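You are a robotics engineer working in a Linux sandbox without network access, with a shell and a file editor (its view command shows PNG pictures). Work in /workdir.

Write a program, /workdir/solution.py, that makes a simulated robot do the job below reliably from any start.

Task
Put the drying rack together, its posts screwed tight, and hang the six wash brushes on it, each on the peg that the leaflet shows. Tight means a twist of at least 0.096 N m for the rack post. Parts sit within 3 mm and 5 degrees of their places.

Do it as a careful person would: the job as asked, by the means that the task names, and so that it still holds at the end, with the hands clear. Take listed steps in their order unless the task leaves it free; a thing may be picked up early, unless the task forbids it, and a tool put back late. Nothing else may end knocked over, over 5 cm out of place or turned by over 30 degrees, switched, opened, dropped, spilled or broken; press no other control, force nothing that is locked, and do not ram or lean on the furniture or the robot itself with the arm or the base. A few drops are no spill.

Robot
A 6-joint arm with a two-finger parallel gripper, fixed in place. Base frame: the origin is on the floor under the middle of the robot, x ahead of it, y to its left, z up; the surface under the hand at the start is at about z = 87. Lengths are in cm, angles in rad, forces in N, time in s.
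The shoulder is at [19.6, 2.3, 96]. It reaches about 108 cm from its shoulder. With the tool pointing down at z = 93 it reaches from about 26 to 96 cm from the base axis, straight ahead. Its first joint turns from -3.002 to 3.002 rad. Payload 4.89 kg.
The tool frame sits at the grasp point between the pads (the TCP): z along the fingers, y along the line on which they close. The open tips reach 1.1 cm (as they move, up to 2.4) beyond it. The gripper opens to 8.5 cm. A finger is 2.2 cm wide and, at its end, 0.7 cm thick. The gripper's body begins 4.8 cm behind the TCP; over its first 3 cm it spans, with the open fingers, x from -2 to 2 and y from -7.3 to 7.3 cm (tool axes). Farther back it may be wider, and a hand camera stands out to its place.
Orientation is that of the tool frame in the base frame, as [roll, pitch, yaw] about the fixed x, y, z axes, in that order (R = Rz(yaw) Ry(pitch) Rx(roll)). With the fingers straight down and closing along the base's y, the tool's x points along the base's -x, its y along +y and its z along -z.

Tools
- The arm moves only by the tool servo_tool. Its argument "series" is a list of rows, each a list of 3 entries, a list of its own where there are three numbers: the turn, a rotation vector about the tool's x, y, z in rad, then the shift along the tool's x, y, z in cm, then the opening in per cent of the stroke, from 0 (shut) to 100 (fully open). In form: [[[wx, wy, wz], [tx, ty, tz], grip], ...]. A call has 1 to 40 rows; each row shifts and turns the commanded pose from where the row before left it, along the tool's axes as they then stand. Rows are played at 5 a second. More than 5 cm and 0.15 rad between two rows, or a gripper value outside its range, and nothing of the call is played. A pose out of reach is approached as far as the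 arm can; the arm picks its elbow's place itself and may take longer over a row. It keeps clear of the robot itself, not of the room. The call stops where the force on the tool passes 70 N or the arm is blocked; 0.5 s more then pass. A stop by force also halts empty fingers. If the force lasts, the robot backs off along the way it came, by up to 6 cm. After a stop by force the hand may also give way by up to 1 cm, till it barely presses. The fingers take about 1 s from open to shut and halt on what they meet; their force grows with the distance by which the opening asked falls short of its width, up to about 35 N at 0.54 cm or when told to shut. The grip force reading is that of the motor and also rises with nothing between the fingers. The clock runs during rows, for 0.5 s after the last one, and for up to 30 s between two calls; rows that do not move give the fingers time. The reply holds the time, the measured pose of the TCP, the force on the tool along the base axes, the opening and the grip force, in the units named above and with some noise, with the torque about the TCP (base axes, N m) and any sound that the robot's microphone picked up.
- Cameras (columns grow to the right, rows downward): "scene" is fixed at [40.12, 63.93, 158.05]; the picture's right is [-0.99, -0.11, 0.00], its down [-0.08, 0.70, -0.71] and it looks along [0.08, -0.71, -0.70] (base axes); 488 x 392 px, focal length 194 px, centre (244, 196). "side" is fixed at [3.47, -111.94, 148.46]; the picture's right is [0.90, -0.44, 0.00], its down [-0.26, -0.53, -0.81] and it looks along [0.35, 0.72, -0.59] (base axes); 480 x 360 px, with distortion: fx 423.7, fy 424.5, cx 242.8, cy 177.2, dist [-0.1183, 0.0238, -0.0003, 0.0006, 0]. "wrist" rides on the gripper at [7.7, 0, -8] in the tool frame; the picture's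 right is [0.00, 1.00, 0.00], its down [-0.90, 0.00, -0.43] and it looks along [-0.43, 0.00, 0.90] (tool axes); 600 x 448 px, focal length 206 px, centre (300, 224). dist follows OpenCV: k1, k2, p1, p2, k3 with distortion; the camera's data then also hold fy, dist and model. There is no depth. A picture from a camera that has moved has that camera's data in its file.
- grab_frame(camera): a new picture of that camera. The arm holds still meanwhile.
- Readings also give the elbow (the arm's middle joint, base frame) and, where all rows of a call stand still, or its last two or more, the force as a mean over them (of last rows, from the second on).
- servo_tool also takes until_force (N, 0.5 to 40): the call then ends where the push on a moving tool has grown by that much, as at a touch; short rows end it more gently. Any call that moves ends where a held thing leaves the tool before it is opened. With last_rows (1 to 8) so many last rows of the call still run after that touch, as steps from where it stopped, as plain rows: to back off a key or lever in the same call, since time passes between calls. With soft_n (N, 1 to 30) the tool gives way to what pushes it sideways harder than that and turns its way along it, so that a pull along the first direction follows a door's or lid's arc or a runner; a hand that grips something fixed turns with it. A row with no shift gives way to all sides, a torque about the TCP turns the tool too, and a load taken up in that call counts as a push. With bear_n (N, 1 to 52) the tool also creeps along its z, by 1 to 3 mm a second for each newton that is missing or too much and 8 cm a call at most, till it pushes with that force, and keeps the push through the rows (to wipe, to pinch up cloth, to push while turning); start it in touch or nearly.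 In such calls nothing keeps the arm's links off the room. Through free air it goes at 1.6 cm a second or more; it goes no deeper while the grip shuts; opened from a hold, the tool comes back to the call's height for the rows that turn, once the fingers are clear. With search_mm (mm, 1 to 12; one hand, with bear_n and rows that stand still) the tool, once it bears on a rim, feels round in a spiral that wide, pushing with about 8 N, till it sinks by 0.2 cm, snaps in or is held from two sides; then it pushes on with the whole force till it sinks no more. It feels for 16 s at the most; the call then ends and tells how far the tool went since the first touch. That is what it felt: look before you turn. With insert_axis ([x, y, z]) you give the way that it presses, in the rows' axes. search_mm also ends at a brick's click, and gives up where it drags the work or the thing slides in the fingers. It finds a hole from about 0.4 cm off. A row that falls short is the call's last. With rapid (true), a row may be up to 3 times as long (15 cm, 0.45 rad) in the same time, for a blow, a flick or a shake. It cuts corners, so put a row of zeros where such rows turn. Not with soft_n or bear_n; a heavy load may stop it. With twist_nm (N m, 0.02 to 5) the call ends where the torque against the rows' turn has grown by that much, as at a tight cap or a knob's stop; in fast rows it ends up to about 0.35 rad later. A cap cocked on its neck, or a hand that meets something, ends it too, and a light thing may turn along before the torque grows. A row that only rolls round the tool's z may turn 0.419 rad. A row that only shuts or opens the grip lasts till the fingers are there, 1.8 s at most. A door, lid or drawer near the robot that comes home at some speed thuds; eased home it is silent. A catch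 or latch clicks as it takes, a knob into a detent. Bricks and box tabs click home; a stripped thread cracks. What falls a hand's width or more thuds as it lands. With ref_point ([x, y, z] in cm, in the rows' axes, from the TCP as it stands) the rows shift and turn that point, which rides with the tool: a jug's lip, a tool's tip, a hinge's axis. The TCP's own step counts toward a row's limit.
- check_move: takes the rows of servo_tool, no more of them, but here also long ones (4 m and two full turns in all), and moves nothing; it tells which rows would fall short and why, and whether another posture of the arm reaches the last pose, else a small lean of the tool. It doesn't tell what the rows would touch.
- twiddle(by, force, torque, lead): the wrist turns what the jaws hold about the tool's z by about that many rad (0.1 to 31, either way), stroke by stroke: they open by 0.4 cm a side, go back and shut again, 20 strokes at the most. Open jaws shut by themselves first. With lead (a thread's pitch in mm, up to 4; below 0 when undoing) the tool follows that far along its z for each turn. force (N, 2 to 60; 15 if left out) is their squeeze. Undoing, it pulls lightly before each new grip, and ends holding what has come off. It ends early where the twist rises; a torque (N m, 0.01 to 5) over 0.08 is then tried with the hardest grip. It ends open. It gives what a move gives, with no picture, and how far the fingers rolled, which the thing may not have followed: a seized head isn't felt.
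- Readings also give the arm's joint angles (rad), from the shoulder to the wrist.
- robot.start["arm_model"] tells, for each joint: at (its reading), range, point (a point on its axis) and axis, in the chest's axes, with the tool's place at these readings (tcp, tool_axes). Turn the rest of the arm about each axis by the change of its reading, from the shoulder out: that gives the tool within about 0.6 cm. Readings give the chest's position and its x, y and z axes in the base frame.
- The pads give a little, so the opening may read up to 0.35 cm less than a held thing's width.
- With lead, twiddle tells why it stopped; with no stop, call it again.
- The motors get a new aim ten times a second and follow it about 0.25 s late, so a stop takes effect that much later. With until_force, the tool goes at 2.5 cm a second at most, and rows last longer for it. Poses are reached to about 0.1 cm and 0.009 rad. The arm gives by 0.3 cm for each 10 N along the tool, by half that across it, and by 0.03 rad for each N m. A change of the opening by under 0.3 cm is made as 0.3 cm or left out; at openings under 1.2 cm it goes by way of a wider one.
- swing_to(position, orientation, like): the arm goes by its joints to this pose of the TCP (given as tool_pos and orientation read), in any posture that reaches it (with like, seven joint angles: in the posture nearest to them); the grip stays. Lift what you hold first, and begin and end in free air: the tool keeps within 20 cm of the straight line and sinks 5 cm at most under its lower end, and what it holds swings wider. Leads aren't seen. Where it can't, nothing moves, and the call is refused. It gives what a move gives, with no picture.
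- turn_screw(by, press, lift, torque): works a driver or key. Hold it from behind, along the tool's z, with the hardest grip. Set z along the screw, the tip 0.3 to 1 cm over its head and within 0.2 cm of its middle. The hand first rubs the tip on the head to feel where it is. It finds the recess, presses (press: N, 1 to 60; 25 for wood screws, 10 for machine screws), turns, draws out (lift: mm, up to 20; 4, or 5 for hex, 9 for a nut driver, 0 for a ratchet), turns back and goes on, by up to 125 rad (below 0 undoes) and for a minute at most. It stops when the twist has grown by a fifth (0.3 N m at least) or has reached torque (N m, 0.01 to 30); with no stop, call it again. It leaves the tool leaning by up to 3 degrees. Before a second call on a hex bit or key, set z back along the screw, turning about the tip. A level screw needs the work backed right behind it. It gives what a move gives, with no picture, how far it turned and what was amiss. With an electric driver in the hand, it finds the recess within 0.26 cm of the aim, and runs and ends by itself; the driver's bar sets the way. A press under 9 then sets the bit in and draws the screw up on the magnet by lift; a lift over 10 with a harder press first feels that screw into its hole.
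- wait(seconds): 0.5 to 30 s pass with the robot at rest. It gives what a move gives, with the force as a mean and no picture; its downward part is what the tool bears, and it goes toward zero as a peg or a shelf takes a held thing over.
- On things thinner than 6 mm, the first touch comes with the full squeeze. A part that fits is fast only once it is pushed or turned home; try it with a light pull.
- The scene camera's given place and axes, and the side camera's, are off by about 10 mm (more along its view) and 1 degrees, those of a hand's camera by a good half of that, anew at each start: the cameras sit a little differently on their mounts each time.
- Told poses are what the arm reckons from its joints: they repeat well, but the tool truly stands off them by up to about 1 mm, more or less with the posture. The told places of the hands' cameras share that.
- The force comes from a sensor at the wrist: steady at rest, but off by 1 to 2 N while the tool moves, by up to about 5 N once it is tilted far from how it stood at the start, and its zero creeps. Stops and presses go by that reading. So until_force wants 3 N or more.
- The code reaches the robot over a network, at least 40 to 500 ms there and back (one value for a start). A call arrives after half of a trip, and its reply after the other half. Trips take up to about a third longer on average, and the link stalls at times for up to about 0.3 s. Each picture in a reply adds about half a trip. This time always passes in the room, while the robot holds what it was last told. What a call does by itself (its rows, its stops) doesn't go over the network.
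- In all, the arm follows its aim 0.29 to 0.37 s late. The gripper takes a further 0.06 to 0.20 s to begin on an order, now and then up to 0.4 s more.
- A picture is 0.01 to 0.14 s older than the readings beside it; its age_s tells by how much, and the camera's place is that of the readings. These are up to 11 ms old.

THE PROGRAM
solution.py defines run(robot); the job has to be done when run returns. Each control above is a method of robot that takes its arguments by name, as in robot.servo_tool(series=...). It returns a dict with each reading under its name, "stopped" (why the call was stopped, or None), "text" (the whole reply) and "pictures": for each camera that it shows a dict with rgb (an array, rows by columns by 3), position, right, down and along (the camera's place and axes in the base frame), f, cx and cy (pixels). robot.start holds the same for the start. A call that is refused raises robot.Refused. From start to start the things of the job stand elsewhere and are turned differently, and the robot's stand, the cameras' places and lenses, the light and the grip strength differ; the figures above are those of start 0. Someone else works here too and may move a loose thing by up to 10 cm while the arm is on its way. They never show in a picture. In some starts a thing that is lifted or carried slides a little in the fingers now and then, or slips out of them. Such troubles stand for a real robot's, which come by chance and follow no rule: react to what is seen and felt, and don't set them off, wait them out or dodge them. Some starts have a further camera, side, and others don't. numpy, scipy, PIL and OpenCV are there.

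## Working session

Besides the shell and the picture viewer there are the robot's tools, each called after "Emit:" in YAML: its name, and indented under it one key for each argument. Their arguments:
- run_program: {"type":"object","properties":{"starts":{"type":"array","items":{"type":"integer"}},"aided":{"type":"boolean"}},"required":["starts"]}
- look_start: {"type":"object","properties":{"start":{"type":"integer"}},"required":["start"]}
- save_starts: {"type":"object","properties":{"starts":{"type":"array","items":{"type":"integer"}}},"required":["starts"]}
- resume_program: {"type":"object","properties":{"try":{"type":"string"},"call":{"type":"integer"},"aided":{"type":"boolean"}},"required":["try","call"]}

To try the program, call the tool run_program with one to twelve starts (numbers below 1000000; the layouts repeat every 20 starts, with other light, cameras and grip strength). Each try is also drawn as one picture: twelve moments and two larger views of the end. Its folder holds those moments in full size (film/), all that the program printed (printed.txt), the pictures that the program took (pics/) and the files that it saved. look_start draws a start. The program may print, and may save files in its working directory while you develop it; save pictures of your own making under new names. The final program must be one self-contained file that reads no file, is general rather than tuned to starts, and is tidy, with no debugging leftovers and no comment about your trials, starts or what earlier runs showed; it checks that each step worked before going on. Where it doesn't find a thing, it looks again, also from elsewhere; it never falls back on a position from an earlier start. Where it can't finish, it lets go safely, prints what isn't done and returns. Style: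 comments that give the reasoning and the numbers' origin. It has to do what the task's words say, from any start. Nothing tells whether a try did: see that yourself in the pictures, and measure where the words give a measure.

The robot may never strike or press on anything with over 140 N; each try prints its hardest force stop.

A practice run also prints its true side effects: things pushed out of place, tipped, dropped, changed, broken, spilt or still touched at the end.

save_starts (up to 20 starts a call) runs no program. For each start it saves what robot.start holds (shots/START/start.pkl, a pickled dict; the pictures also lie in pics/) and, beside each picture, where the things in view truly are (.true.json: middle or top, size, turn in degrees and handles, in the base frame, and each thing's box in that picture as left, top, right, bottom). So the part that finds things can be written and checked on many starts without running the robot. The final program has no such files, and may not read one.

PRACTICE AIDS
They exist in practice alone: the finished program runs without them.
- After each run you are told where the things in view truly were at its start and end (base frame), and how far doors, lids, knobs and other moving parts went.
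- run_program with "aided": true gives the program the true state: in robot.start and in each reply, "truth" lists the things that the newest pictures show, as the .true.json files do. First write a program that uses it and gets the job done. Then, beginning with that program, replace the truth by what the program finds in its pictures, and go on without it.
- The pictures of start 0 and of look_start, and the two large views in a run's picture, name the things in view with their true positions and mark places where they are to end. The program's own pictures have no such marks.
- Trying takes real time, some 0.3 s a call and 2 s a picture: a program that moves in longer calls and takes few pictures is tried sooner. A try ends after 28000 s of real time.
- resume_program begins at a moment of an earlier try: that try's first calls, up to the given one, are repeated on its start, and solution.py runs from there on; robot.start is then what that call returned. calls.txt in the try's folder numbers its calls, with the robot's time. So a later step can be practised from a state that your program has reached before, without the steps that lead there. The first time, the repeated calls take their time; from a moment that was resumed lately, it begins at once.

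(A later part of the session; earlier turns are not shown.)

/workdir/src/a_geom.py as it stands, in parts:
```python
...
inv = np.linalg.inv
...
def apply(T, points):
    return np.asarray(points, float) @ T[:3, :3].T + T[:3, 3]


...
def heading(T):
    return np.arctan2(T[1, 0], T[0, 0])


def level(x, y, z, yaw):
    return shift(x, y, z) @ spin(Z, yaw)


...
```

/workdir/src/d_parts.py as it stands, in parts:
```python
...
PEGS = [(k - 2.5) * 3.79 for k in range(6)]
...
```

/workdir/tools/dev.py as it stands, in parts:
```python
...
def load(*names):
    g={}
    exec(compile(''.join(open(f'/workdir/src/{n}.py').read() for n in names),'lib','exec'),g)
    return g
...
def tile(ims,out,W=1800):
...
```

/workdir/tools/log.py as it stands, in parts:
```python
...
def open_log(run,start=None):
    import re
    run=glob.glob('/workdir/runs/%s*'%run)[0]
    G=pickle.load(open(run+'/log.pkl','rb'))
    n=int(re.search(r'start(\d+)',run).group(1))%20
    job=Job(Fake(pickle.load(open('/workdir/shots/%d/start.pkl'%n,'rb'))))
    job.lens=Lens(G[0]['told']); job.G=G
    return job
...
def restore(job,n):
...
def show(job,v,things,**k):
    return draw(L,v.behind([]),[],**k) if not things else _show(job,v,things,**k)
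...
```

```bash
cd /workdir && ls start0 start0/pics my; cat start0/pics/000_wrist.json; python3 -c "
import json
for t in (lambda j: j if isinstance(j,list) else j.get('things',j))(json.load(open('shots/0/pics/000_wrist.true.json'))): print(t)" | cut -c1-330
```

```text
my:
c.png
d.png
leaf.png
m_side_0.png
m_side_1.png
m_wrist_0.png
m_wrist_1.png
m_wrist_2.png
o.png
o2.png
s.png
z.png

start0:
pics

start0/pics:
000_scene.json
000_scene.png
000_side.json
000_side.png
000_wrist.json
000_wrist.png
{"position": [17.99, -35.24, 129.02], "right": [-0.0003, 1.0, 0.0002], "down": [0.9029, 0.0003, 0.4299], "along": [0.4299, 0.0004, -0.9029], "f": 206.4, "cx": 300.0, "cy": 224.0, "age_s": 0.039}{'name': 'drying rack base', 'centre': [46.4, -61.9, 88.6], 'size': [24.4, 9.8, 3.2], 'yaw': -89.0, 'tilt': 0, 'foot_top_z': [87.0, 90.2], 'box': [132, 235, 244, 274]}
{'name': 'drip dish', 'centre': [36.7, -56.6, 87.8], 'size': [11.0, 4.0, 1.7], 'yaw': -89.0, 'tilt': 0, 'foot_top_z': [87.0, 88.7], 'box': [177, 209, 232, 228]}
{'name': 'drip dish', 'centre': [36.4, -69.5, 87.8], 'size': [11.0, 4.0, 1.7], 'yaw': -88.0, 'tilt': 0, 'foot_top_z': [87.0, 88.7], 'box': [118, 207, 175, 227]}
{'name': 'peg rail', 'centre': [27.7, -60.9, 87.8], 'size': [23.0, 5.5, 1.6], 'yaw': -86.0, 'tilt': 0, 'foot_top_z': [87.0, 88.6], 'box': [120, 161, 235, 196]}
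{'name': 'red wash brush', 'centre': [30.3, -35.8, 88.5], 'size': [3.4, 0.7, 15.1], 'yaw': -87.0, 'tilt': 90, 'foot_top_z': [88.2, 88.9], 'box': [288, 153, 306, 225]}
{'name': 'yellow wash brush', 'centre': [29.9, -23.5, 88.5], 'size': [3.0, 0.7, 14.7], 'yaw': -87.0, 'tilt': 90, 'foot_top_z': [88.2, 88.9], 'box': [351, 152, 368, 222]}
{'name': 'green wash brush', 'centre': [31.1, -44.0, 88.5], 'size': [2.6, 0.7, 14.3], 'yaw': -87.0, 'tilt': 90, 'foot_top_z': [88.2, 88.9], 'box': [248, 159, 267, 226]}
{'name': 'blue wash brush', 'centre': [30.5, -27.6, 88.5], 'size': [2.2, 0.7, 13.9], 'yaw': -87.0, 'tilt': 90, 'foot_top_z': [88.2, 88.9], 'box': [333, 157, 344, 223]}
{'name': 'white wash brush', 'centre': [31.3, -39.8, 88.5], 'size': [1.8, 0.7, 13.5], 'yaw': -87.0, 'tilt': 90, 'foot_top_z': [88.2, 88.9], 'box': [272, 163, 285, 225]}
{'name': 'black wash brush', 'centre': [31.1, -31.6, 88.5], 'size': [1.8, 0.7, 13.1], 'yaw': -87.0, 'tilt': 90, 'foot_top_z': [88.2, 88.9], 'box': [314, 163, 322, 224]}
{'name': 'rack post', 'centre': [47.8, -29.8, 97.6], 'size': [2.0, 2.0, 18.8], 'yaw': -86.0, 'tilt': 0, 'foot_top_z': [88.2, 107.0], 'box': [319, 257, 338, 329]}
{'name': 'rack post', 'centre': [48.2, -36.2, 97.6], 'size': [2.0, 2.0, 18.8], 'yaw': -86.0, 'tilt': 0, 'foot_top_z': [88.2, 107.0], 'box': [290, 258, 301, 331]}
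{'name': 'brush rest', 'centre': [31.4, -33.7, 87.6], 'size': [24.4, 9.5, 1.2], 'yaw': -87.0, 'tilt': 0, 'foot_top_z': [87.0, 88.2], 'box': [248, 170, 368, 219]}
{'name': 'post holder', 'centre': [48.0, -33.0, 88.1], 'size': [12.0, 5.6, 2.3], 'yaw': -86.0, 'tilt': 0, 'foot_top_z': [87.0, 89.3], 'box': [284, 248, 334, 271]}
{'name': 'lid', 'centre': [62.0, -29.0, 103.7], 'size': [10.0, 10.0, 2.5], 'yaw': -180.0, 'tilt': 0, 'foot_top_z': [102.4, 105.0], 'box': [307, 341, 356, 363]}
```

View /workdir/my/leaf.png

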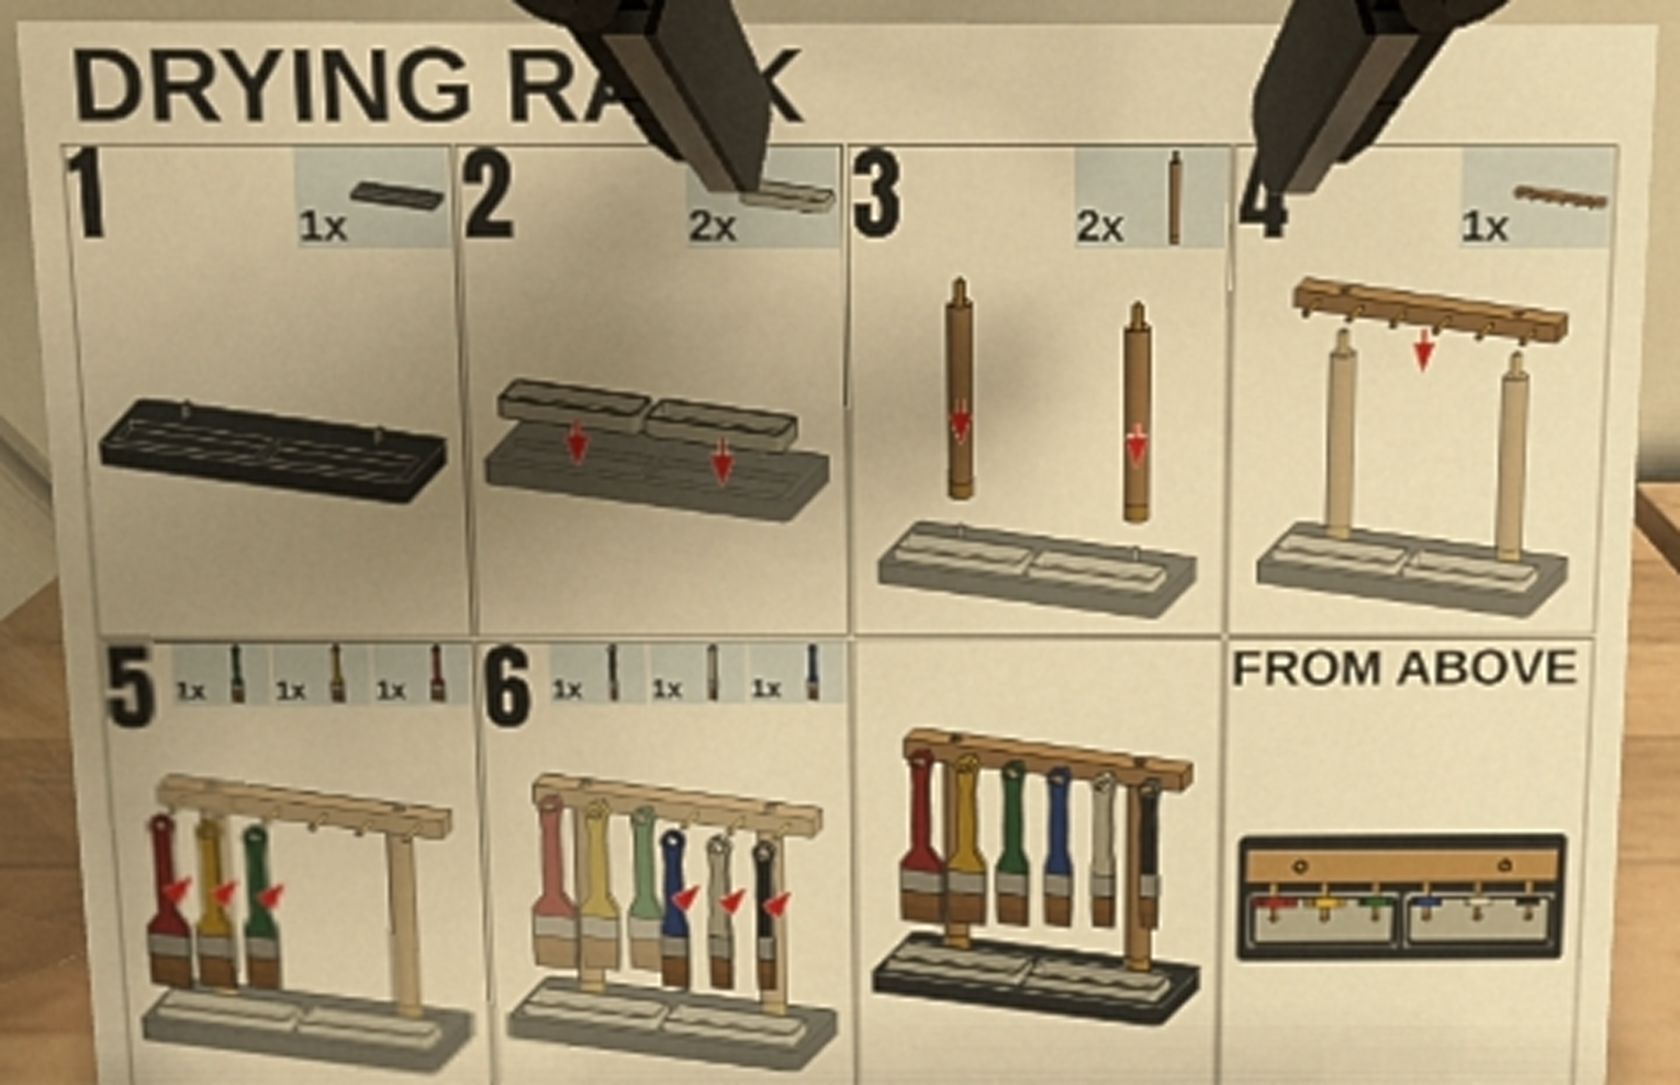

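```bash
cd /workdir/tools && cat > t19.py <<'E'
from log import *
for run in sys.argv[1:]:
    job=open_log(run); print(run)
    last={}
    for n,g in enumerate(job.G):
        T={t['name']:t for t in g['truth'] or []}
        if 'peg rail' not in T or T['peg rail']['centre'][2]<105: continue
        r=T['peg rail']; R=level(*r['centre'],np.radians(r['yaw']))
        st=job.G[min(n+1,len(job.G)-1)]['state']
        Rm=st[job.things.index(job.rail)][0]
        R=level(*r['centre'],heading(Rm))
        out=[]
        for k,b in enumerate(job.brushes):
            t=T.get(b.part.name.replace(' ',' wash '))
            if t and t['centre'][2]>95:
                p=apply(inv(R),t['centre'])-(PEGS[k],-1.2,-0.29-(t['size'][2]/2-.94))
                out.append('%s%s %5.2f %5.2f %5.2f y%d t%d'%('*' if g['held']==job.things.index(b) else ' ',b.part.name[:3],*p,t['yaw']-r['yaw'],t['tilt']))
        print(n,'rail',r['centre'],r['tilt'],'|'.join(out))
E
python3 t19.py 017_start0 017_start5
```

```text
017_start0
26 rail [43.3, -61.8, 109.5] 0 
27 rail [47.3, -61.8, 109.4] 1 
28 rail [47.3, -61.8, 106.6] 0 
29 rail [47.3, -61.8, 106.6] 0 
30 rail [47.3, -61.8, 106.6] 0 *red  0.05 -3.66  0.30 y0 t0
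31 rail [47.3, -61.8, 106.6] 0 *red  0.06 -2.65  0.20 y-1 t0
32 rail [47.3, -61.8, 106.6] 0  red  0.06 -0.01  0.00 y0 t0
33 rail [47.3, -61.8, 106.6] 0  red  0.06 -0.01  0.00 y0 t0
34 rail [47.3, -61.8, 106.6] 0  red  0.07 -0.04  0.00 y0 t0|*yel  0.05 -3.66  0.30 y0 t0
35 rail [47.3, -61.8, 106.6] 0  red  0.07 -0.03  0.00 y0 t0|*yel  0.06 -2.46  0.50 y0 t4
36 rail [47.3, -61.8, 106.6] 0  red  0.07 -0.05  0.00 y0 t0|*yel  0.06 -2.67  0.40 y0 t1
37 rail [47.3, -61.8, 106.6] 0  red  0.06 -0.02  0.00 y0 t0| yel  0.07 -0.05  0.00 y0 t1
38 rail [47.3, -61.8, 106.6] 0  red  0.06 -0.02  0.00 y0 t0| yel  0.07 -0.05  0.00 y0 t1
39 rail [47.3, -61.8, 106.6] 0  red  0.07 -0.05  0.00 y0 t0| yel  0.08 -0.07  0.00 y0 t1|*gre  0.07 -3.59  0.30 y-1 t0
40 rail [47.3, -61.8, 106.6] 0  red  0.07 -0.05  0.00 y0 t0| yel  0.08 -0.07  0.00 y0 t1|*gre  0.08 -2.29  0.60 y-1 t6
41 rail [47.3, -61.8, 106.6] 0  red  0.07 -0.06  0.00 y0 t0| yel  0.08 -0.08  0.00 y0 t1|*gre  0.18 -2.69  0.40 y-1 t1
42 rail [47.3, -61.8, 106.6] 1  red -0.04  0.09 -0.10 y0 t1| yel  0.07  0.05 -0.10 y0 t1| gre  0.08 -0.08 -0.10 y0 t2
43 rail [47.3, -61.8, 106.6] 1  red -0.04  0.09 -0.10 y0 t1| yel  0.07  0.05 -0.10 y0 t1| gre  0.08 -0.08 -0.10 y0 t2
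44 rail [47.3, -61.8, 106.6] 1  red -0.04  0.11 -0.10 y0 t1| yel  0.07  0.07 -0.10 y0 t1| gre  0.08 -0.08 -0.10 y0 t2|*blu -0.15 -3.62  0.30 y0 t0
45 rail [47.3, -61.8, 106.6] 1  red -0.04  0.13 -0.10 y0 t1| yel  0.07  0.07 -0.10 y0 t1| gre  0.08 -0.08 -0.10 y0 t2|*blu  0.06 -1.93  0.20 y0 t7
46 rail [47.3, -61.8, 106.6] 1  red -0.03  0.17 -0.10 y0 t1| yel  0.08  0.04 -0.10 y0 t1| gre  0.09 -0.09 -0.10 y0 t2| blu -0.01 -0.31 -0.10 y6 t2
47 rail [47.3, -61.8, 106.6] 2  red  0.07  0.17 -0.10 y0 t1| yel  0.08  0.04 -0.10 y0 t1| gre  0.09 -0.09 -0.10 y0 t2| blu -0.01 -0.21 -0.10 y6 t2
48 rail [47.3, -61.8, 106.6] 2  red  0.06  0.21 -0.10 y0 t1| yel  0.07  0.06 -0.10 y0 t1| gre  0.08 -0.08 -0.10 y0 t2| blu -0.01 -0.22 -0.10 y6 t2|*whi -0.04 -3.56  0.30 y-1 t0
49 rail [47.3, -61.8, 106.6] 2  red  0.06  0.21 -0.10 y0 t1| yel  0.07  0.06 -0.10 y0 t1| gre  0.08 -0.08 -0.10 y0 t2| blu -0.01 -0.22 -0.10 y6 t2|*whi -0.02 -2.36  0.10 y0 t1
50 rail [47.3, -61.8, 106.6] 2  red  0.06  0.22 -0.10 y0 t1| yel  0.07  0.07 -0.10 y0 t2| gre  0.08 -0.08 -0.10 y0 t2| blu -0.01 -0.22 -0.10 y6 t2| whi  0.00  0.23 -0.10 y0 t2
51 rail [47.3, -61.8, 106.6] 2  red  0.06  0.22 -0.10 y0 t1| yel  0.07  0.07 -0.10 y0 t2| gre  0.08 -0.08 -0.10 y0 t2| blu -0.01 -0.22 -0.10 y6 t2| whi  0.00  0.23 -0.10 y0 t2
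52 rail [47.3, -61.8, 106.6] 2  red  0.06  0.23 -0.10 y0 t1| yel  0.07  0.08 -0.10 y0 t2| gre  0.08 -0.08 -0.10 y0 t2| blu -0.01 -0.23 -0.10 y6 t2| whi  0.00  0.22 -0.10 y0 t2|*bla -0.04 -3.63  0.30 y0 t0
53 rail [47.3, -61.8, 106.6] 2  red  0.06  0.24 -0.10 y0 t1| yel  0.07  0.08 -0.10 y0 t2| gre  0.08 -0.07 -0.10 y0 t2| blu -0.02 -0.23 -0.10 y6 t2| whi  0.00  0.21 -0.10 y0 t2|*bla -0.03 -2.34  0.20 y0 t2
54 rail [47.3, -61.8, 106.6] 2  red -0.04  0.24 -0.10 y0 t2| yel  0.07  0.18 -0.10 y0 t2| gre  0.08 -0.07 -0.10 y0 t2| blu -0.02 -0.23 -0.10 y6 t1| whi  0.00  0.21 -0.10 y0 t2| bla  0.01  0.06 -0.10 y0 t2
55 rail [47.3, -61.8, 106.6] 2  red -0.04  0.24 -0.10 y0 t2| yel  0.07  0.18 -0.10 y0 t2| gre  0.08 -0.07 -0.10 y0 t2| blu -0.02 -0.23 -0.10 y6 t1| whi  0.00  0.21 -0.10 y0 t2| bla  0.01  0.06 -0.10 y0 t2
017_start5
60 rail [39.4, -63.6, 108.8] 0 
61 rail [43.4, -63.8, 109.4] 1 
62 rail [43.4, -63.9, 106.6] 0 
63 rail [43.4, -63.9, 106.6] 0 
64 rail [43.4, -63.9, 106.6] 0 *red -0.09 -3.69  0.30 y0 t0
65 rail [43.4, -63.9, 106.6] 0 *red  0.05 -2.47  0.20 y0 t1
66 rail [43.4, -63.9, 106.6] 0  red -0.08 -0.01  0.00 y0 t1
67 rail [43.4, -63.9, 106.6] 0  red -0.08 -0.01  0.00 y0 t1
68 rail [43.4, -63.9, 106.6] 0  red -0.07 -0.07  0.00 y0 t1|*yel -0.08 -3.69  0.30 y0 t0
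69 rail [43.4, -63.9, 106.6] 0  red -0.07 -0.09  0.00 y0 t1|*yel -0.03 -2.60  0.20 y0 t0
70 rail [43.4, -63.9, 106.6] 0  red -0.08 -0.03  0.00 y0 t1| yel -0.06 -0.06  0.00 y0 t1
71 rail [43.4, -63.9, 106.6] 0  red -0.08 -0.03  0.00 y0 t1| yel -0.06 -0.06  0.00 y0 t1
72 rail [43.4, -63.9, 106.6] 0  red -0.09  0.05  0.00 y0 t1| yel -0.07 -0.01  0.00 y0 t1|*gre -0.13 -3.58  0.30 y0 t0
73 rail [43.4, -63.9, 106.6] 0  red -0.09  0.10  0.00 y0 t1| yel -0.08  0.02  0.00 y0 t1|*gre  0.11 -2.46  0.30 y1 t1
74 rail [43.4, -63.9, 106.6] 1  red  0.02 -0.05 -0.10 y-1 t1| yel  0.03  0.03 -0.10 y0 t1| gre  0.05 -0.09  0.00 y0 t2
75 rail [43.4, -63.9, 106.6] 1  red  0.02 -0.05 -0.10 y-1 t1| yel  0.03  0.03 -0.10 y0 t1| gre  0.05 -0.09  0.00 y0 t2
76 rail [43.4, -63.9, 106.6] 1  red  0.02 -0.01 -0.10 y-1 t1| yel  0.03  0.05 -0.10 y0 t1| gre  0.05 -0.08  0.00 y0 t2|*blu -0.18 -3.63  0.30 y0 t0
77 rail [43.4, -63.9, 106.6] 1  red  0.02 -0.05 -0.10 y-1 t1| yel  0.03  0.03 -0.10 y0 t1| gre  0.05 -0.09  0.00 y0 t2|*blu  0.08 -2.51  0.10 y0 t1
78 rail [43.4, -63.9, 106.6] 1  red  0.02  0.03 -0.10 y0 t1| yel -0.06  0.01 -0.10 y1 t1| gre -0.05  0.00  0.00 y1 t2| blu -0.04  0.09 -0.10 y0 t1
79 rail [43.4, -63.9, 106.6] 1  red  0.02  0.03 -0.10 y0 t1| yel -0.06  0.01 -0.10 y1 t1| gre -0.05  0.00  0.00 y1 t2| blu -0.04  0.09 -0.10 y0 t1
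80 rail [43.4, -63.9, 106.6] 1  red  0.02  0.02 -0.10 y0 t1| yel -0.06  0.01 -0.10 y1 t1| gre -0.05  0.00  0.00 y1 t2| blu -0.04  0.09 -0.10 y0 t1|*whi -0.03 -3.62  0.30 y0 t0
81 rail [43.4, -63.9, 106.6] 1  red  0.02  0.00 -0.10 y0 t1| yel -0.06 -0.00 -0.10 y1 t1| gre -0.04 -0.00  0.00 y1 t2| blu -0.03  0.10 -0.10 y0 t1|*whi -0.19 -2.32  0.20 y0 t1
82 rail [43.4, -63.9, 106.6] 2  red  0.02  0.04 -0.10 y0 t2| yel  0.04  0.03 -0.10 y1 t2| gre -0.05  0.00  0.00 y1 t2| blu -0.04  0.09 -0.10 y0 t2| whi  0.18  0.08  0.00 y0 t3
83 rail [43.4, -63.9, 106.6] 2  red  0.02  0.04 -0.10 y0 t2| yel  0.04  0.03 -0.10 y1 t2| gre -0.05  0.00  0.00 y1 t2| blu -0.04  0.09 -0.10 y0 t2| whi  0.18  0.08  0.00 y0 t3
84 rail [43.4, -63.9, 106.6] 2  red  0.01  0.08 -0.10 y0 t2| yel  0.03  0.05 -0.10 y1 t2| gre -0.05  0.01  0.00 y1 t2| blu -0.04  0.08 -0.10 y0 t2| whi  0.17  0.06  0.00 y0 t3|*bla -0.15 -3.69  0.30 y0 t0
85 rail [43.4, -63.9, 106.6] 2  red  0.01  0.11 -0.10 y0 t2| yel  0.03  0.07 -0.10 y1 t2| gre -0.06  0.02  0.00 y1 t2| blu -0.05  0.07 -0.10 y0 t2| whi  0.17  0.04  0.00 y0 t3|*bla -0.02 -2.41  0.10 y1 t2
86 rail [43.4, -63.9, 106.6] 2  red  0.01  0.11 -0.10 y0 t2| yel  0.03  0.07 -0.10 y1 t2| gre -0.06  0.02  0.00 y1 t3| blu -0.05  0.07 -0.10 y0 t2| whi  0.07  0.04  0.00 y0 t3| bla -0.03  0.19 -0.10 y1 t2
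87 rail [43.4, -63.9, 106.6] 2  red  0.01  0.11 -0.10 y0 t2| yel  0.03  0.07 -0.10 y1 t2| gre -0.06  0.02  0.00 y1 t3| blu -0.05  0.07 -0.10 y0 t2| whi  0.07  0.04  0.00 y0 t3| bla -0.03  0.19 -0.10 y1 t2
```

```bash
cd /workdir/tools && cat > t20.py <<'E'
from log import *
ims=[]
for run,ns in (('017_start0',(30,34,44,48,52)),('017_start5',(64,72,80))):
    job=open_log(run)
    for n in ns:
        v=restore(job,n)
        im=show(job,v,[job.held],k=6,pad=12,gamma=.8); ims.append(im)
tile(ims,'../my/s.png')
E
python3 t20.py
```

```text
(no output)
```

View /workdir/my/s.png

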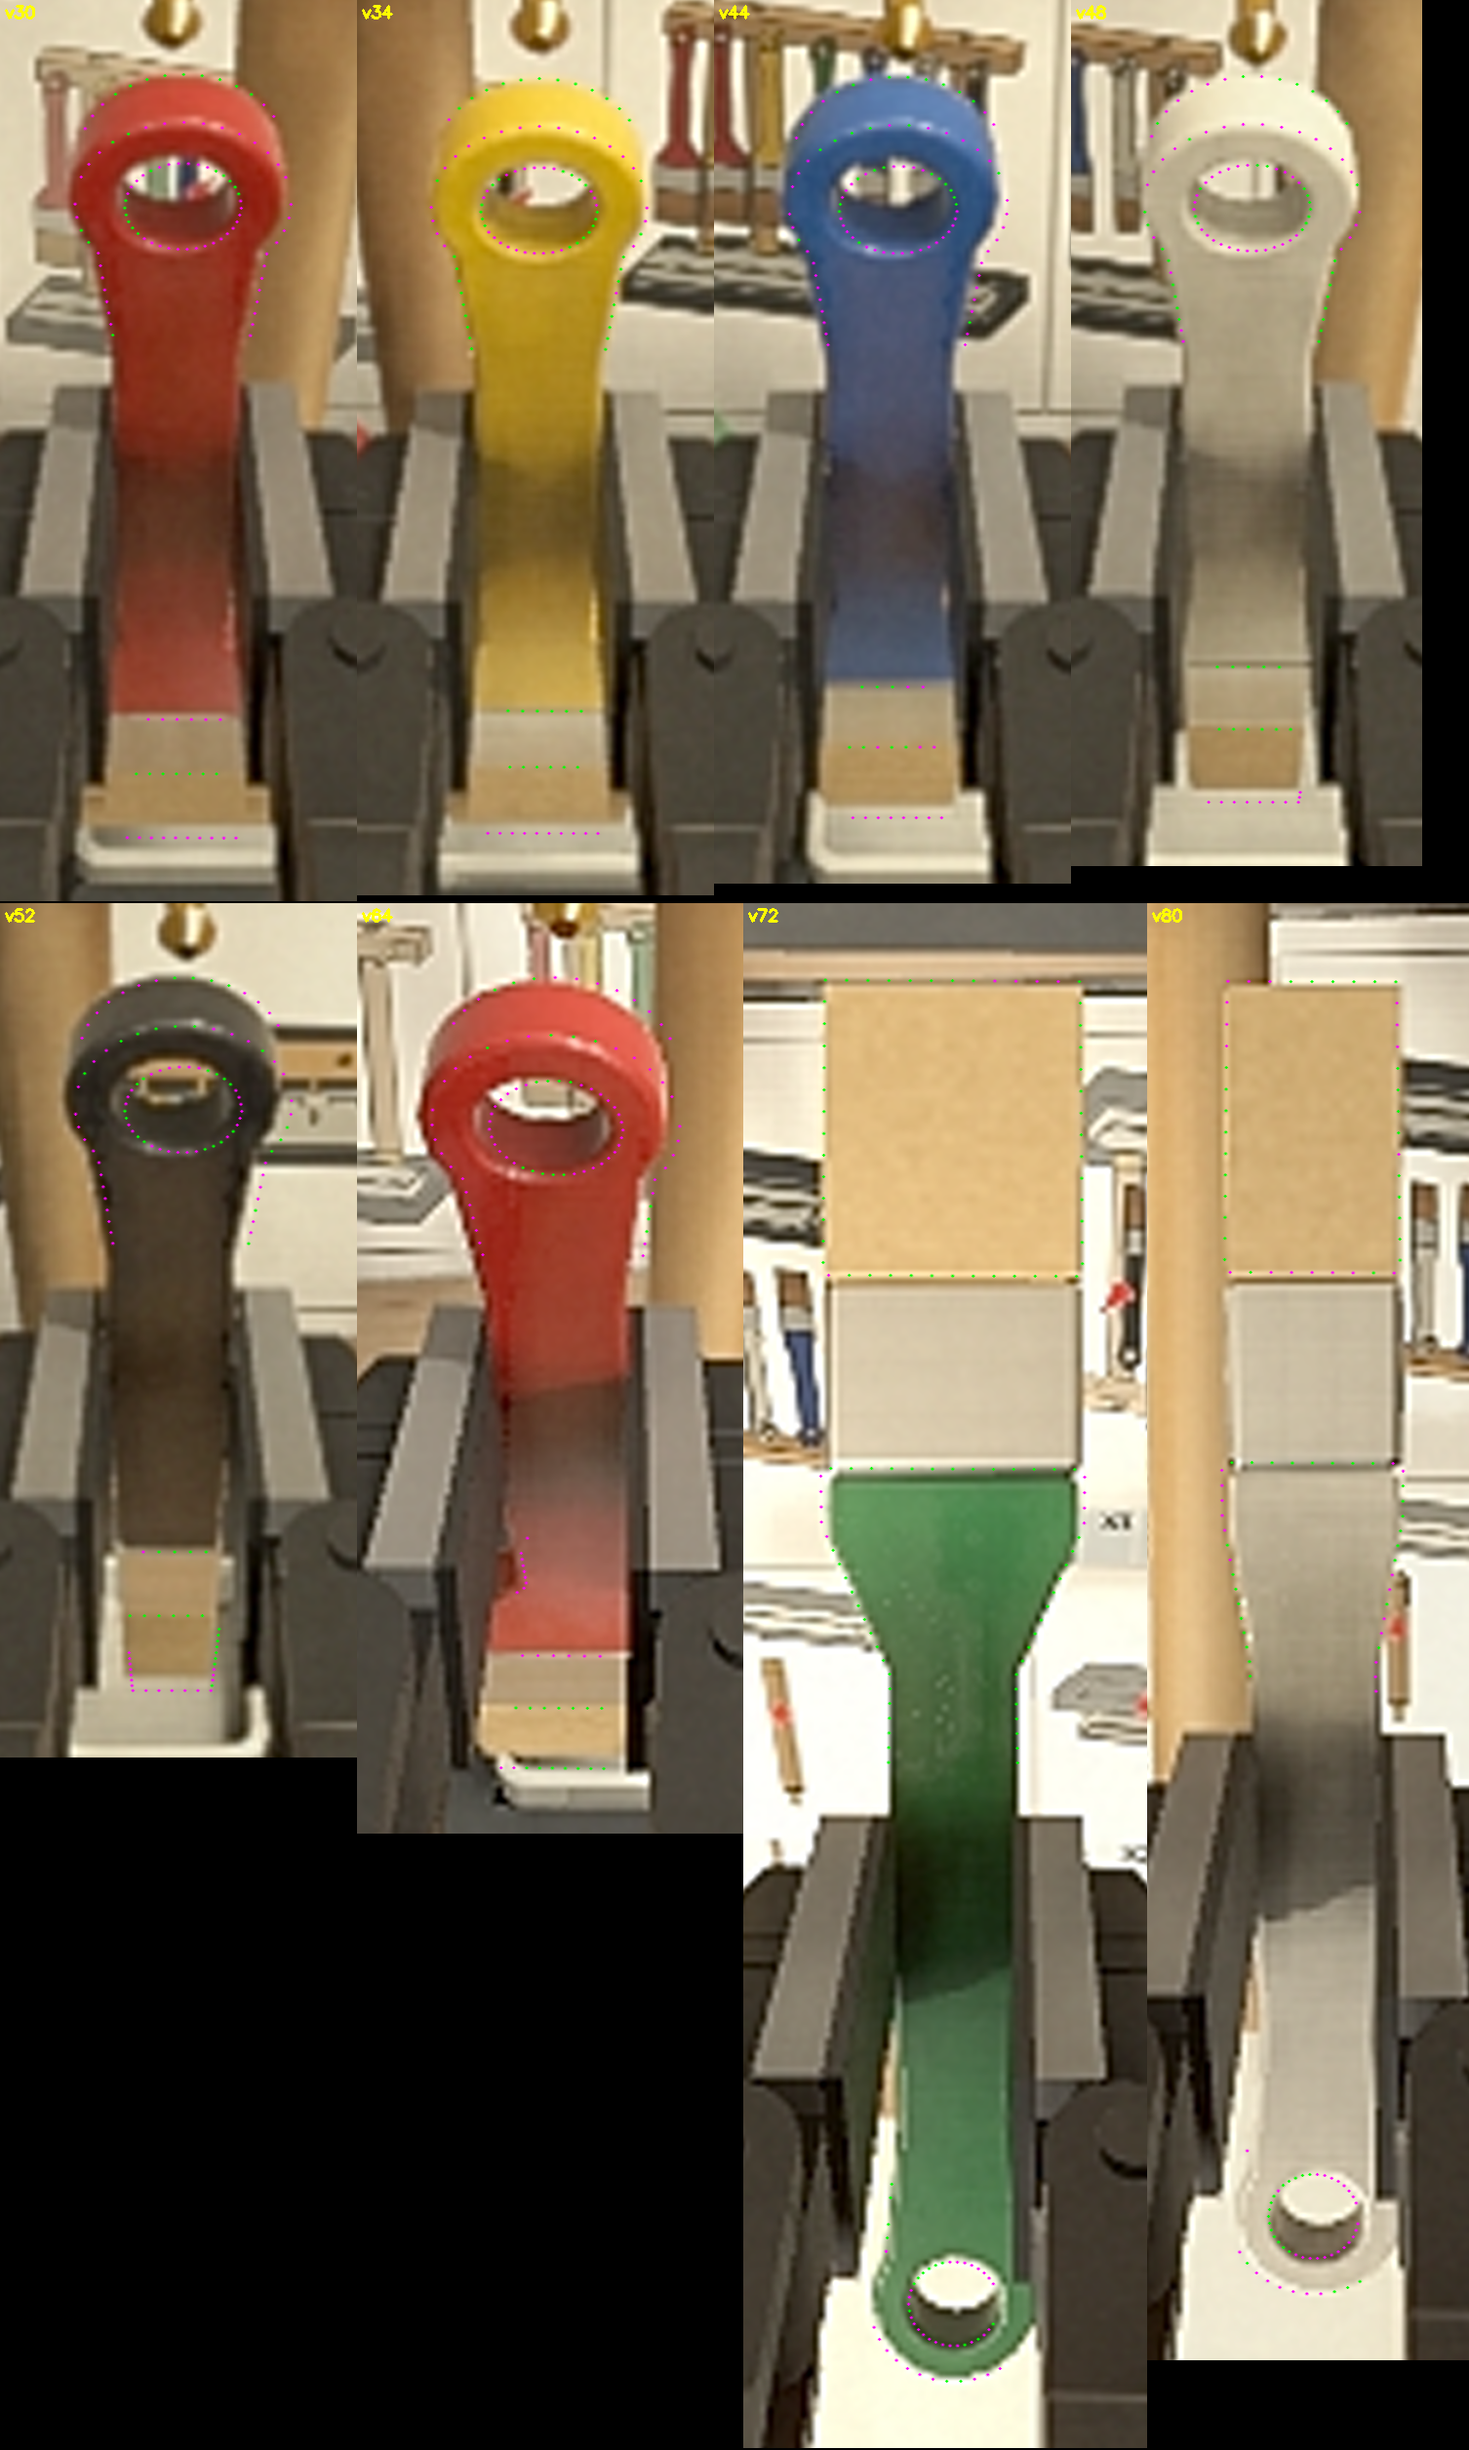

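```bash
cd /workdir && sed -n '/== turn the base/,/== right dish/p' runs/017_start5/printed.txt | grep -v "fit .* brush\|fit holder\|fit post\|fit rail" | cut -c1-175 | head -190
```

```text
== turn the base #26 cpu 29
    #27 servo t78 2  [40.1, -45.55, 118.56] F [-0.2, -0.3, -0.6] w 2.52  
    #28 servo t81 12  [44.73, -64.42, 94.72] F [0.1, 0.4, -0.7] w 2.52  
    #29 view 13
      fit base v[13] s0.82 l0.93 n451 step [-0.013 -0.017  0.    -0.    -0.     0.001] mid [ 43.474 -64.288  88.54 ]
    #30 servo t82 3  [44.65, -64.45, 93.76] F [0.2, 0.0, -0.6] w 2.52  
    #31 servo t84 8 {'until_force': 6.0} [44.67, -64.45, 90.68] F [0.5, -0.1, 0.6] w 2.52  
    #32 servo t86 2  [44.66, -64.48, 90.72] F [0.2, -1.6, 1.1] w 0.48  
    #33 servo t88 7  [44.74, -64.42, 94.36] F [-0.3, 0.4, -10.2] w 0.48  
    #34 servo t98 40  [41.76, -64.0, 100.41] F [-0.7, -0.3, -10.3] w 0.48  
    #35 servo t100 10  [41.8, -63.94, 94.35] F [-0.1, 0.6, -10.3] w 0.48  
    #36 servo t104 16 {'until_force': 12.0} [41.83, -63.92, 90.73] F [0.0, 1.2, -7.9] w 0.48 stopped in row 16: the force on the tool changed by as much as was ask 
    #37 servo t106 2  [41.84, -63.92, 90.73] F [0.2, 0.4, -0.4] w 2.48  
    #38 servo t107 5  [41.84, -63.94, 94.7] F [0.0, 0.2, -0.4] w 2.48  
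    #39 servo t112 20  [44.4, -67.59, 100.39] F [0.1, -0.1, -0.5] w 2.48  
    #40 view 14
      fit base v[14] s0.89 l0.86 n279 step [ 0.021  0.039  0.     0.     0.    -0.001] mid [ 43.055 -64.138  88.54 ]
== left dish #40 cpu 30
    #41 servo t114 2  [44.39, -67.6, 100.39] F [-0.1, -0.1, -0.4] w 5.4  
    #42 servo t116 8  [31.4, -56.26, 95.02] F [0.0, -0.1, -0.3] w 5.4  
    #43 view 15
      fit dish v[15] s0.78 l0.89 n224 step [-0.041  0.024  0.     0.     0.    -0.006] mid [ 31.377 -56.332  87.77 ]
    #44 servo t118 3  [31.4, -56.28, 94.03] F [0.2, 0.4, -0.1] w 5.4  
    #45 servo t120 9 {'until_force': 6.0} [31.4, -56.28, 90.05] F [0.4, -0.4, -0.3] w 5.4  
    #46 servo t122 2  [31.4, -56.28, 90.06] F [0.3, -0.3, 0.0] w 4.0  
    #47 servo t124 4  [31.41, -56.3, 92.06] F [0.2, 0.2, -0.7] w 4.0  
    #48 servo t126 7  [42.44, -58.04, 92.82] F [-0.5, 0.1, -0.9] w 4.0  
    #49 view 16
      fit dish v[16] s0.66 l0.71 n190 step [ 0.047 -0.029  0.063 -0.    -0.009 -0.003] mid [ 42.452 -58.06   90.593]
      fit dish v[16] s0.65 l0.70 n186 step [ 0.199 -0.026  0.193 -0.004 -0.015  0.002] mid [ 42.471 -57.913  90.722]
      fit base v[16] s0.81 l0.80 n196 step [ 0.019 -0.003 -0.     0.    -0.     0.002] mid [ 43.048 -64.157  88.54 ]
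    #50 servo t128 2  [42.37, -58.16, 92.83] F [0.2, 0.2, -0.8] w 4.0  
      offset [0.038 0.039 1.584]
      offset [0.038 0.039 1.584]
      offset [0.038 0.039 1.584]
    #51 servo t130 11 {'until_force': 4.0} [42.38, -58.19, 91.84] F [0.1, 0.6, -0.4] w 4.0 stopped in row 7: the force on the tool changed by as much as was aske 
      offset [0.063 0.054 0.594]
    #52 servo t147 8 {'bear_n': 10, 'search_mm': 4} [41.77, -57.99, 91.3] F [7.1, -0.5, 6.1] w 4.0  [('the tool went since the first touch', '[-0.62, 0.18, -0.08]')]
      offset [-0.03  -0.573  0.054]
    #53 servo t149 2  [41.79, -57.99, 91.3] F [0.0, 0.3, -0.2] w 5.4  
    #54 servo t151 6  [41.41, -57.92, 95.89] F [-0.3, -0.1, -0.4] w 5.4  
    #55 view 17
      fit base v[17] s0.23 l0.89 n314 step [-0.017 -0.033  0.    -0.    -0.     0.01 ] mid [ 43.019 -64.135  88.54 ]
      fit dish v[17] s0.54 l0.88 n232 step [ 0.043 -0.512  0.    -0.     0.     0.047] mid [ 41.845 -58.108  89.02 ]
left dish: the dish is not seen in its place
    #56 servo t153 7  [44.61, -63.48, 111.85] F [-0.9, 0.0, 0.2] w 5.4  
    #57 view 18
    #58 servo t156 10  [47.95, -58.64, 111.82] F [-0.6, -0.4, -0.7] w 5.4  
    #59 view 19
      fit dish v[18, 19] s0.93 l0.92 n290 step [-0.069 -0.069  0.251  0.003 -0.001  0.027] mid [ 41.782 -58.03   89.271]
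    #60 servo t158 5  [47.54, -59.89, 102.14] F [-0.2, 0.0, 0.0] w 5.4  
    #61 view 20
    #62 servo t162 15  [39.72, -63.75, 102.19] F [0.0, 0.6, -0.2] w 5.4  
    #63 view 21
      fit dish v[18, 19, 20, 21] s0.89 l0.86 n752 step [-0.007  0.031 -0.112  0.014  0.008 -0.002] mid [ 41.802 -58.032  89.16 ]
      fit dish v[20, 21] s0.91 l0.80 n363 step [-0.001  0.    -0.016 -0.003  0.006 -0.   ] mid [ 41.804 -58.036  89.144]
      fit dish v[20, 21] s0.91 l0.80 n366 step [-0.004 -0.005 -0.018  0.     0.    -0.   ] mid [ 41.797 -58.027  89.142]
      fit dish v[20, 21] s0.91 l0.80 n362 step [ 0.     0.003 -0.013 -0.001  0.002 -0.   ] mid [ 41.806 -58.034  89.146]
      fit dish v[18, 19] s0.76 l0.95 n486 step [-0.025  0.029 -0.    -0.    -0.    -0.001] mid [ 31.007 -71.356  87.77 ]
      fit dish v[18, 19] s0.91 l0.92 n290 step [-0.001 -0.016  0.     0.    -0.     0.002] mid [ 41.781 -58.025  89.142]
    #64 servo t170 29  [41.78, -58.06, 96.32] F [-0.5, 0.3, 1.2] w 5.4  
    #65 view 22
      fit dish v[22] s0.67 l0.82 n239 step [ 0.003 -0.028 -0.     0.    -0.     0.002] mid [ 41.768 -58.027  89.142]
    #66 servo t171 2  [41.79, -57.71, 95.41] F [-0.5, 0.5, 0.8] w 5.4  
    #67 servo t174 10 {'until_force': 6.0} [41.86, -56.38, 91.69] F [-0.4, 0.2, 0.7] w 5.4  
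    #68 servo t176 2  [41.91, -56.4, 91.72] F [3.6, -2.4, 1.4] w 4.0  
    #69 servo t178 4  [41.88, -56.35, 93.67] F [-0.6, 0.5, -0.6] w 4.0  
    #70 servo t179 2  [42.53, -56.6, 93.23] F [-0.1, 0.3, -0.4] w 4.0  
    #71 view 23
      fit dish v[23] s0.57 l0.57 n193 step [-0.021 -0.025 -0.005  0.003 -0.001  0.   ] mid [ 42.251 -58.176  90.64 ]
      fit dish v[23] s0.58 l0.57 n194 step [-0.025 -0.016 -0.009  0.011 -0.001  0.   ] mid [ 42.254 -58.173  90.636]
      fit base v[23] s0.22 l0.83 n151 step [-0.155 -0.06   0.     0.    -0.     0.012] mid [ 43.015 -63.994  88.54 ]
left dish: the base is not where it was
    #72 servo t184 22  [43.12, -65.35, 112.61] F [0.0, 0.3, -1.0] w 4.0  
    #73 view 24
    #74 servo t187 10  [49.11, -64.99, 111.86] F [-0.5, 0.8, -0.3] w 4.0  
    #75 view 25
      fit base v[24, 25] s0.46 l0.77 n442 step [-0.135 -0.126 -0.038  0.007  0.003  0.077] mid [ 42.935 -64.006  88.502]
      spot base cpu 2.0 [[ 42.9 -64.   86.9] s0.46 l0.77 n442] [[ 42.9 -64.   87.3] s0.34 l0.78 n463] [[ 43.  -63.9  86.2] s0.30 l0.73 n435]
    #76 servo t191 5  [48.59, -66.08, 101.38] F [-0.9, -0.2, -0.6] w 4.0  
    #77 view 26
    #78 servo t195 15  [40.73, -69.74, 101.45] F [-0.2, 0.4, -0.6] w 4.0  
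    #79 view 27
      fit base v[24, 25, 26, 27] s0.62 l0.78 n853 step [ 0.    -0.008  0.024 -0.004  0.002  0.   ] mid [ 42.935 -64.008  88.528]
      fit base v[26, 27] s0.79 l0.81 n389 step [-0.009 -0.002  0.     0.001 -0.001  0.   ] mid [ 42.933 -63.997  88.528]
      fit base v[26, 27] s0.79 l0.81 n390 step [-0.024 -0.002  0.008  0.     0.    -0.   ] mid [ 42.935 -63.983  88.536]
      fit base v[26, 27] s0.79 l0.81 n389 step [-0.007 -0.001  0.     0.001 -0.001  0.   ] mid [ 42.934 -63.999  88.528]
      fit dish v[24, 25] s0.78 l0.95 n488 step [-0.03   0.011 -0.     0.    -0.    -0.001] mid [ 31.024 -71.362  87.77 ]
    #80 servo t198 7  [41.52, -59.68, 93.26] F [0.5, 0.5, -1.9] w 4.0  
    #81 view 28
      fit dish v[28] s0.60 l0.71 n193 step [-0.013 -0.003 -0.005 -0.002 -0.001 -0.001] mid [ 41.679 -58.085  90.675]
      fit dish v[28] s0.63 l0.70 n191 step [ 0.07   0.011  0.081 -0.005 -0.011  0.001] mid [ 41.668 -58.01   90.761]
      fit base v[28] s0.82 l0.83 n207 step [ 0.101  0.009  0.    -0.    -0.    -0.002] mid [ 42.936 -64.084  88.536]
    #82 servo t200 2  [41.53, -59.79, 93.24] F [0.3, 0.3, -1.5] w 4.0  
      offset [ 0.048 -0.099  1.641]
    #83 servo t201 2  [41.66, -59.78, 93.22] F [0.1, 0.3, -1.2] w 4.0  
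      offset [0.026 0.03  1.621]
      offset [0.026 0.03  1.621]
    #84 servo t203 12 {'until_force': 4.0} [41.66, -59.76, 92.28] F [0.1, -0.4, -1.5] w 4.0 stopped in row 8: the force on the tool changed by as much as was aske 
      offset [0.019 0.028 0.674]
    #85 servo t221 8 {'bear_n': 10, 'search_mm': 4} [41.07, -59.65, 91.48] F [8.8, 4.6, 7.5] w 4.04  [('the tool went since the first touch', '[-0.6, 0.1, -0.22]')]
      offset [-0.049 -0.666 -0.118]
    #86 servo t223 5  [41.34, -59.94, 92.82] F [-0.4, 0.5, -1.6] w 4.0  
left dish: the dish stopped -0.1 cm over its seat
    #87 servo t224 2  [41.61, -59.73, 93.1] F [0.3, -0.1, -1.4] w 4.0  
    #88 view 29
      fit dish v[29] s0.53 l0.72 n191 step [-0.149 -0.032  0.09   0.002 -0.001 -0.005] mid [ 41.778 -58.303  90.595]
      fit dish v[29] s0.59 l0.68 n186 step [ 0.229  0.012  0.314  0.001 -0.012 -0.002] mid [ 41.767 -57.931  90.818]
      fit base v[29] s0.36 l0.83 n214 step [-0.136 -0.025  0.    -0.     0.     0.012] mid [ 42.924 -63.946  88.536]
left dish: the base is not where it was
    #89 servo t227 8  [43.06, -65.2, 112.46] F [-0.6, 0.3, -0.5] w 4.0  
    #90 view 30
    #91 servo t230 10  [49.06, -64.9, 111.84] F [-0.9, -0.1, -0.8] w 4.0  
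    #92 view 31
      fit base v[30, 31] s0.38 l0.77 n434 step [-0.223 -0.294  0.007 -0.002  0.     0.046] mid [ 42.668 -63.836  88.542]
      spot base cpu 2.6 [[ 42.7 -63.8  87. ] s0.35 l0.73 n449] [[ 42.6 -63.9  87.7] s0.33 l0.77 n459] [[ 49.6 -56.4  87.7] s0.34 l0.47 n541]
    #93 servo t234 5  [48.39, -65.86, 101.45] F [-1.0, 0.2, -1.2] w 4.0  
    #94 view 32
    #95 servo t238 15  [40.49, -69.48, 101.5] F [0.2, 0.4, -0.3] w 4.0  
    #96 view 33
      fit base v[30, 31, 32, 33] s0.62 l0.79 n851 step [-0.012 -0.023  0.018  0.002  0.001 -0.002] mid [ 42.643 -63.824  88.56 ]
      fit base v[32, 33] s0.81 l0.83 n389 step [-0.017 -0.003  0.009  0.001 -0.002 -0.   ] mid [ 42.639 -63.804  88.569]
      fit base v[32, 33] s0.81 l0.83 n389 step [-0.021 -0.005  0.01   0.    -0.    -0.   ] mid [ 42.639 -63.803  88.571]
      fit base v[32, 33] s0.81 l0.83 n389 step [-0.015 -0.002  0.008  0.001 -0.001 -0.   ] mid [ 42.639 -63.807  88.569]
      fit dish v[30, 31] s0.73 l0.95 n479 step [-0.036  0.024 -0.    -0.    -0.    -0.002] mid [ 31.011 -71.368  87.77 ]
    #97 servo t242 7  [41.16, -59.75, 92.98] F [0.1, -0.1, -1.1] w 3.64 stopped in row 7: the held thing left the tool; the commanded pose is  
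left dish: the arm did not get through: stopped in row 7: the held thing left the tool
    #98 servo t244 6  [41.24, -57.93, 97.62] F [0.6, 0.1, -1.3] w 3.64  
    #99 servo t246 9  [43.91, -63.4, 111.88] F [-0.4, 0.3, -0.2] w 3.64  
    #100 view 34
    #101 servo t249 10  [47.31, -58.65, 111.91] F [-0.4, 0.4, -0.3] w 3.64  
    #102 view 35
      fit dish v[34, 35] s0.70 l0.88 n390 step [-0.265 -0.009 -0.536 -0.019  0.016  0.012] mid [ 41.233 -58.217  90.146]
    #103 servo t251 4  [46.91, -60.09, 103.01] F [-0.6, 0.6, -0.3] w 3.64  
    #104 view 36
    #105 servo t255 15  [39.11, -63.84, 103.07] F [-0.4, 0.6, -0.2] w 3.64  
    #106 view 37
      fit dish v[34, 35, 36, 37] s0.58 l0.84 n892 step [-0.137 -0.315  0.067 -0.216  0.065  0.01 ] mid [ 41.365 -58.306  90.196]
      fit dish v[36, 37] s0.57 l0.80 n460 step [-0.058  0.028 -0.056  0.006 -0.004 -0.   ] mid [ 41.353 -58.371  90.141]
      fit dish v[36, 37] s0.54 l0.79 n366 step [-0.039  0.17  -0.237  0.     0.    -0.006] mid [ 41.195 -58.34   89.959]
      fit dish v[36, 37] s0.55 l0.80 n479 step [ 0.011 -0.004  0.022 -0.001 -0.004 -0.001] mid [ 41.364 -58.296  90.218]
      fit dish v[34, 35] s0.79 l0.95 n452 step [-0.041  0.034 -0.    -0.    -0.    -0.001] mid [ 31.002 -71.373  87.77 ]
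      fit dish v[34, 35] s0.64 l0.88 n290 step [ 0.16  -0.024  0.     0.     0.    -0.005] mid [ 41.224 -58.182  89.959]
    #107 servo t258 2  [39.11, -63.83, 103.06] F [-0.4, 0.6, -0.2] w 5.44  
    #108 servo t259 4  [41.17, -58.3, 97.31] F [0.0, 0.7, 0.3] w 5.44  
    #109 view 38
      fit dish v[38] s0.53 l0.89 n217 step [ 0.031 -0.106 -0.     0.    -0.    -0.015] mid [ 41.301 -58.313  89.959]
    #110 servo t261 3  [41.27, -58.29, 96.28] F [-0.3, 0.3, 0.1] w 5.44  
    #111 servo t264 9 {'until_force': 6.0} [41.25, -58.29, 92.29] F [-0.3, 0.7, -0.4] w 5.44  
    #112 servo t266 2  [41.25, -58.3, 92.35] F [-0.3, 0.3, 2.8] w 4.0  
    #113 servo t267 4  [41.23, -58.23, 94.3] F [-0.6, 1.0, -1.4] w 4.0  
    #114 servo t268 2  [41.14, -57.9, 93.02] F [-0.3, 0.3, -0.4] w 4.0  
    #115 view 39
      fit dish v[39] s0.37 l0.81 n189 step [-0.146 -0.016  0.008  0.002 -0.    -0.004] mid [ 41.204 -58.06   90.637]
      fit dish v[39] s0.76 l0.80 n190 step [-1.34   0.042 -0.383 -0.003  0.079  0.003] mid [ 41.088 -59.183  90.243]
      fit base v[39] s0.70 l0.81 n230 step [ 0.065  0.021 -0.    -0.     0.     0.002] mid [ 42.657 -63.869  88.571]
    #116 servo t270 2  [41.28, -56.85, 93.56] F [-0.4, 0.5, -0.7] w 4.0  
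    #117 view 40
      fit dish v[40] s0.69 l0.76 n190 step [ 0.002 -0.001 -0.001 -0.    -0.     0.   ] mid [ 41.22  -57.907  90.689]
      fit dish v[40] s0.71 l0.77 n189 step [-0.097  0.002 -0.02   0.001 -0.014 -0.001] mid [ 41.213 -58.017  90.671]
      fit base v[40] s0.76 l0.84 n181 step [-0.045 -0.014 -0.    -0.    -0.     0.001] mid [ 42.645 -63.823  88.571]
    #118 servo t271 2  [41.28, -56.86, 93.55] F [-0.2, 0.3, -0.5] w 4.0  
      offset [-0.03  -0.011  1.629]
      offset [-0.03  -0.011  1.629]
      offset [-0.03  -0.011  1.629]
    #119 servo t274 12 {'until_force': 4.0} [41.28, -56.8, 92.3] F [-0.6, 0.8, -0.3] w 4.0 stopped in row 10: the force on the tool changed by as much as was ask 
      offset [-0.09  -0.021  0.379]
    #120 servo t280 8 {'bear_n': 10, 'search_mm': 4} [41.31, -56.54, 91.81] F [-0.1, -0.1, -0.3] w 3.6 stopped in row 8: the held thing left the tool; the commanded pose is  [
left dish: the dish has left the fingers
    #121 servo t282 7  [41.39, -56.88, 96.88] F [-0.3, 0.5, 0.3] w 3.6  
    #122 servo t285 7  [43.91, -63.04, 111.9] F [-1.4, 0.7, 0.1] w 3.6  
    #123 view 41
    #124 servo t288 10  [47.26, -58.2, 111.91] F [-0.4, 0.5, -0.8] w 3.6  
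    #125 view 42
      fit dish v[41, 42] s0.65 l0.00 n390 step [-0.224  0.138 -0.195 -0.03   0.027  0.002] mid [ 41.061 -57.776  88.739]
      spot dish cpu 1.6 [[ 31.5 -70.5  88.5] s0.77 l0.97 n451] [[ 41.1 -57.8  87.9] s0.65 l0.96 n390] [[ 40.7 -68.4  89.4] s0.76 l0.40 n385]
    #126 servo t292 8  [36.79, -73.55, 102.29] F [-0.3, 0.3, 0.0] w 3.6  
    #127 view 43
    #128 servo t296 15  [28.43, -75.8, 102.32] F [-0.2, 0.0, 0.0] w 3.6  
    #129 view 44
      fit dish v[41, 42, 43, 44] s0.54 l0.85 n797 step [-0.443  0.57  -0.931  0.21   0.056  0.012] mid [ 31.118 -70.926  88.345]
      fit dish v[43, 44] s0.48 l0.75 n450 step [-0.019 -0.015 -0.021 -0.003  0.005 -0.   ] mid [ 31.125 -70.941  88.321]
    #130 servo t300 17  [46.75, -59.66, 101.7] F [-0.5, 0.2, -0.5] w 3.6  
    #131 view 45
    #132 servo t304 15  [38.96, -63.44, 101.63] F [0.2, 0.0, -0.4] w 3.6  
    #133 view 46
      fit dish v[41, 42, 45, 46] s0.89 l0.91 n858 step [-0.118 -0.564  0.719 -0.17  -0.055 -0.006] mid [ 41.463 -57.922  89.486]
      fit dish v[45, 46] s0.91 l0.85 n462 step [ 0.002  0.015 -0.006  0.013  0.005  0.001] mid [ 41.46  -57.915  89.478]
      fit dish v[45, 46] s0.64 l0.84 n366 step [ 0.01   0.074  0.171 -0.    -0.    -0.001] mid [ 41.389 -57.909  89.656]
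      fit dish v[45, 46] s0.91 l0.85 n462 step [ 0.003  0.007 -0.002  0.007  0.002  0.001] mid [ 41.463 -57.917  89.483]
```

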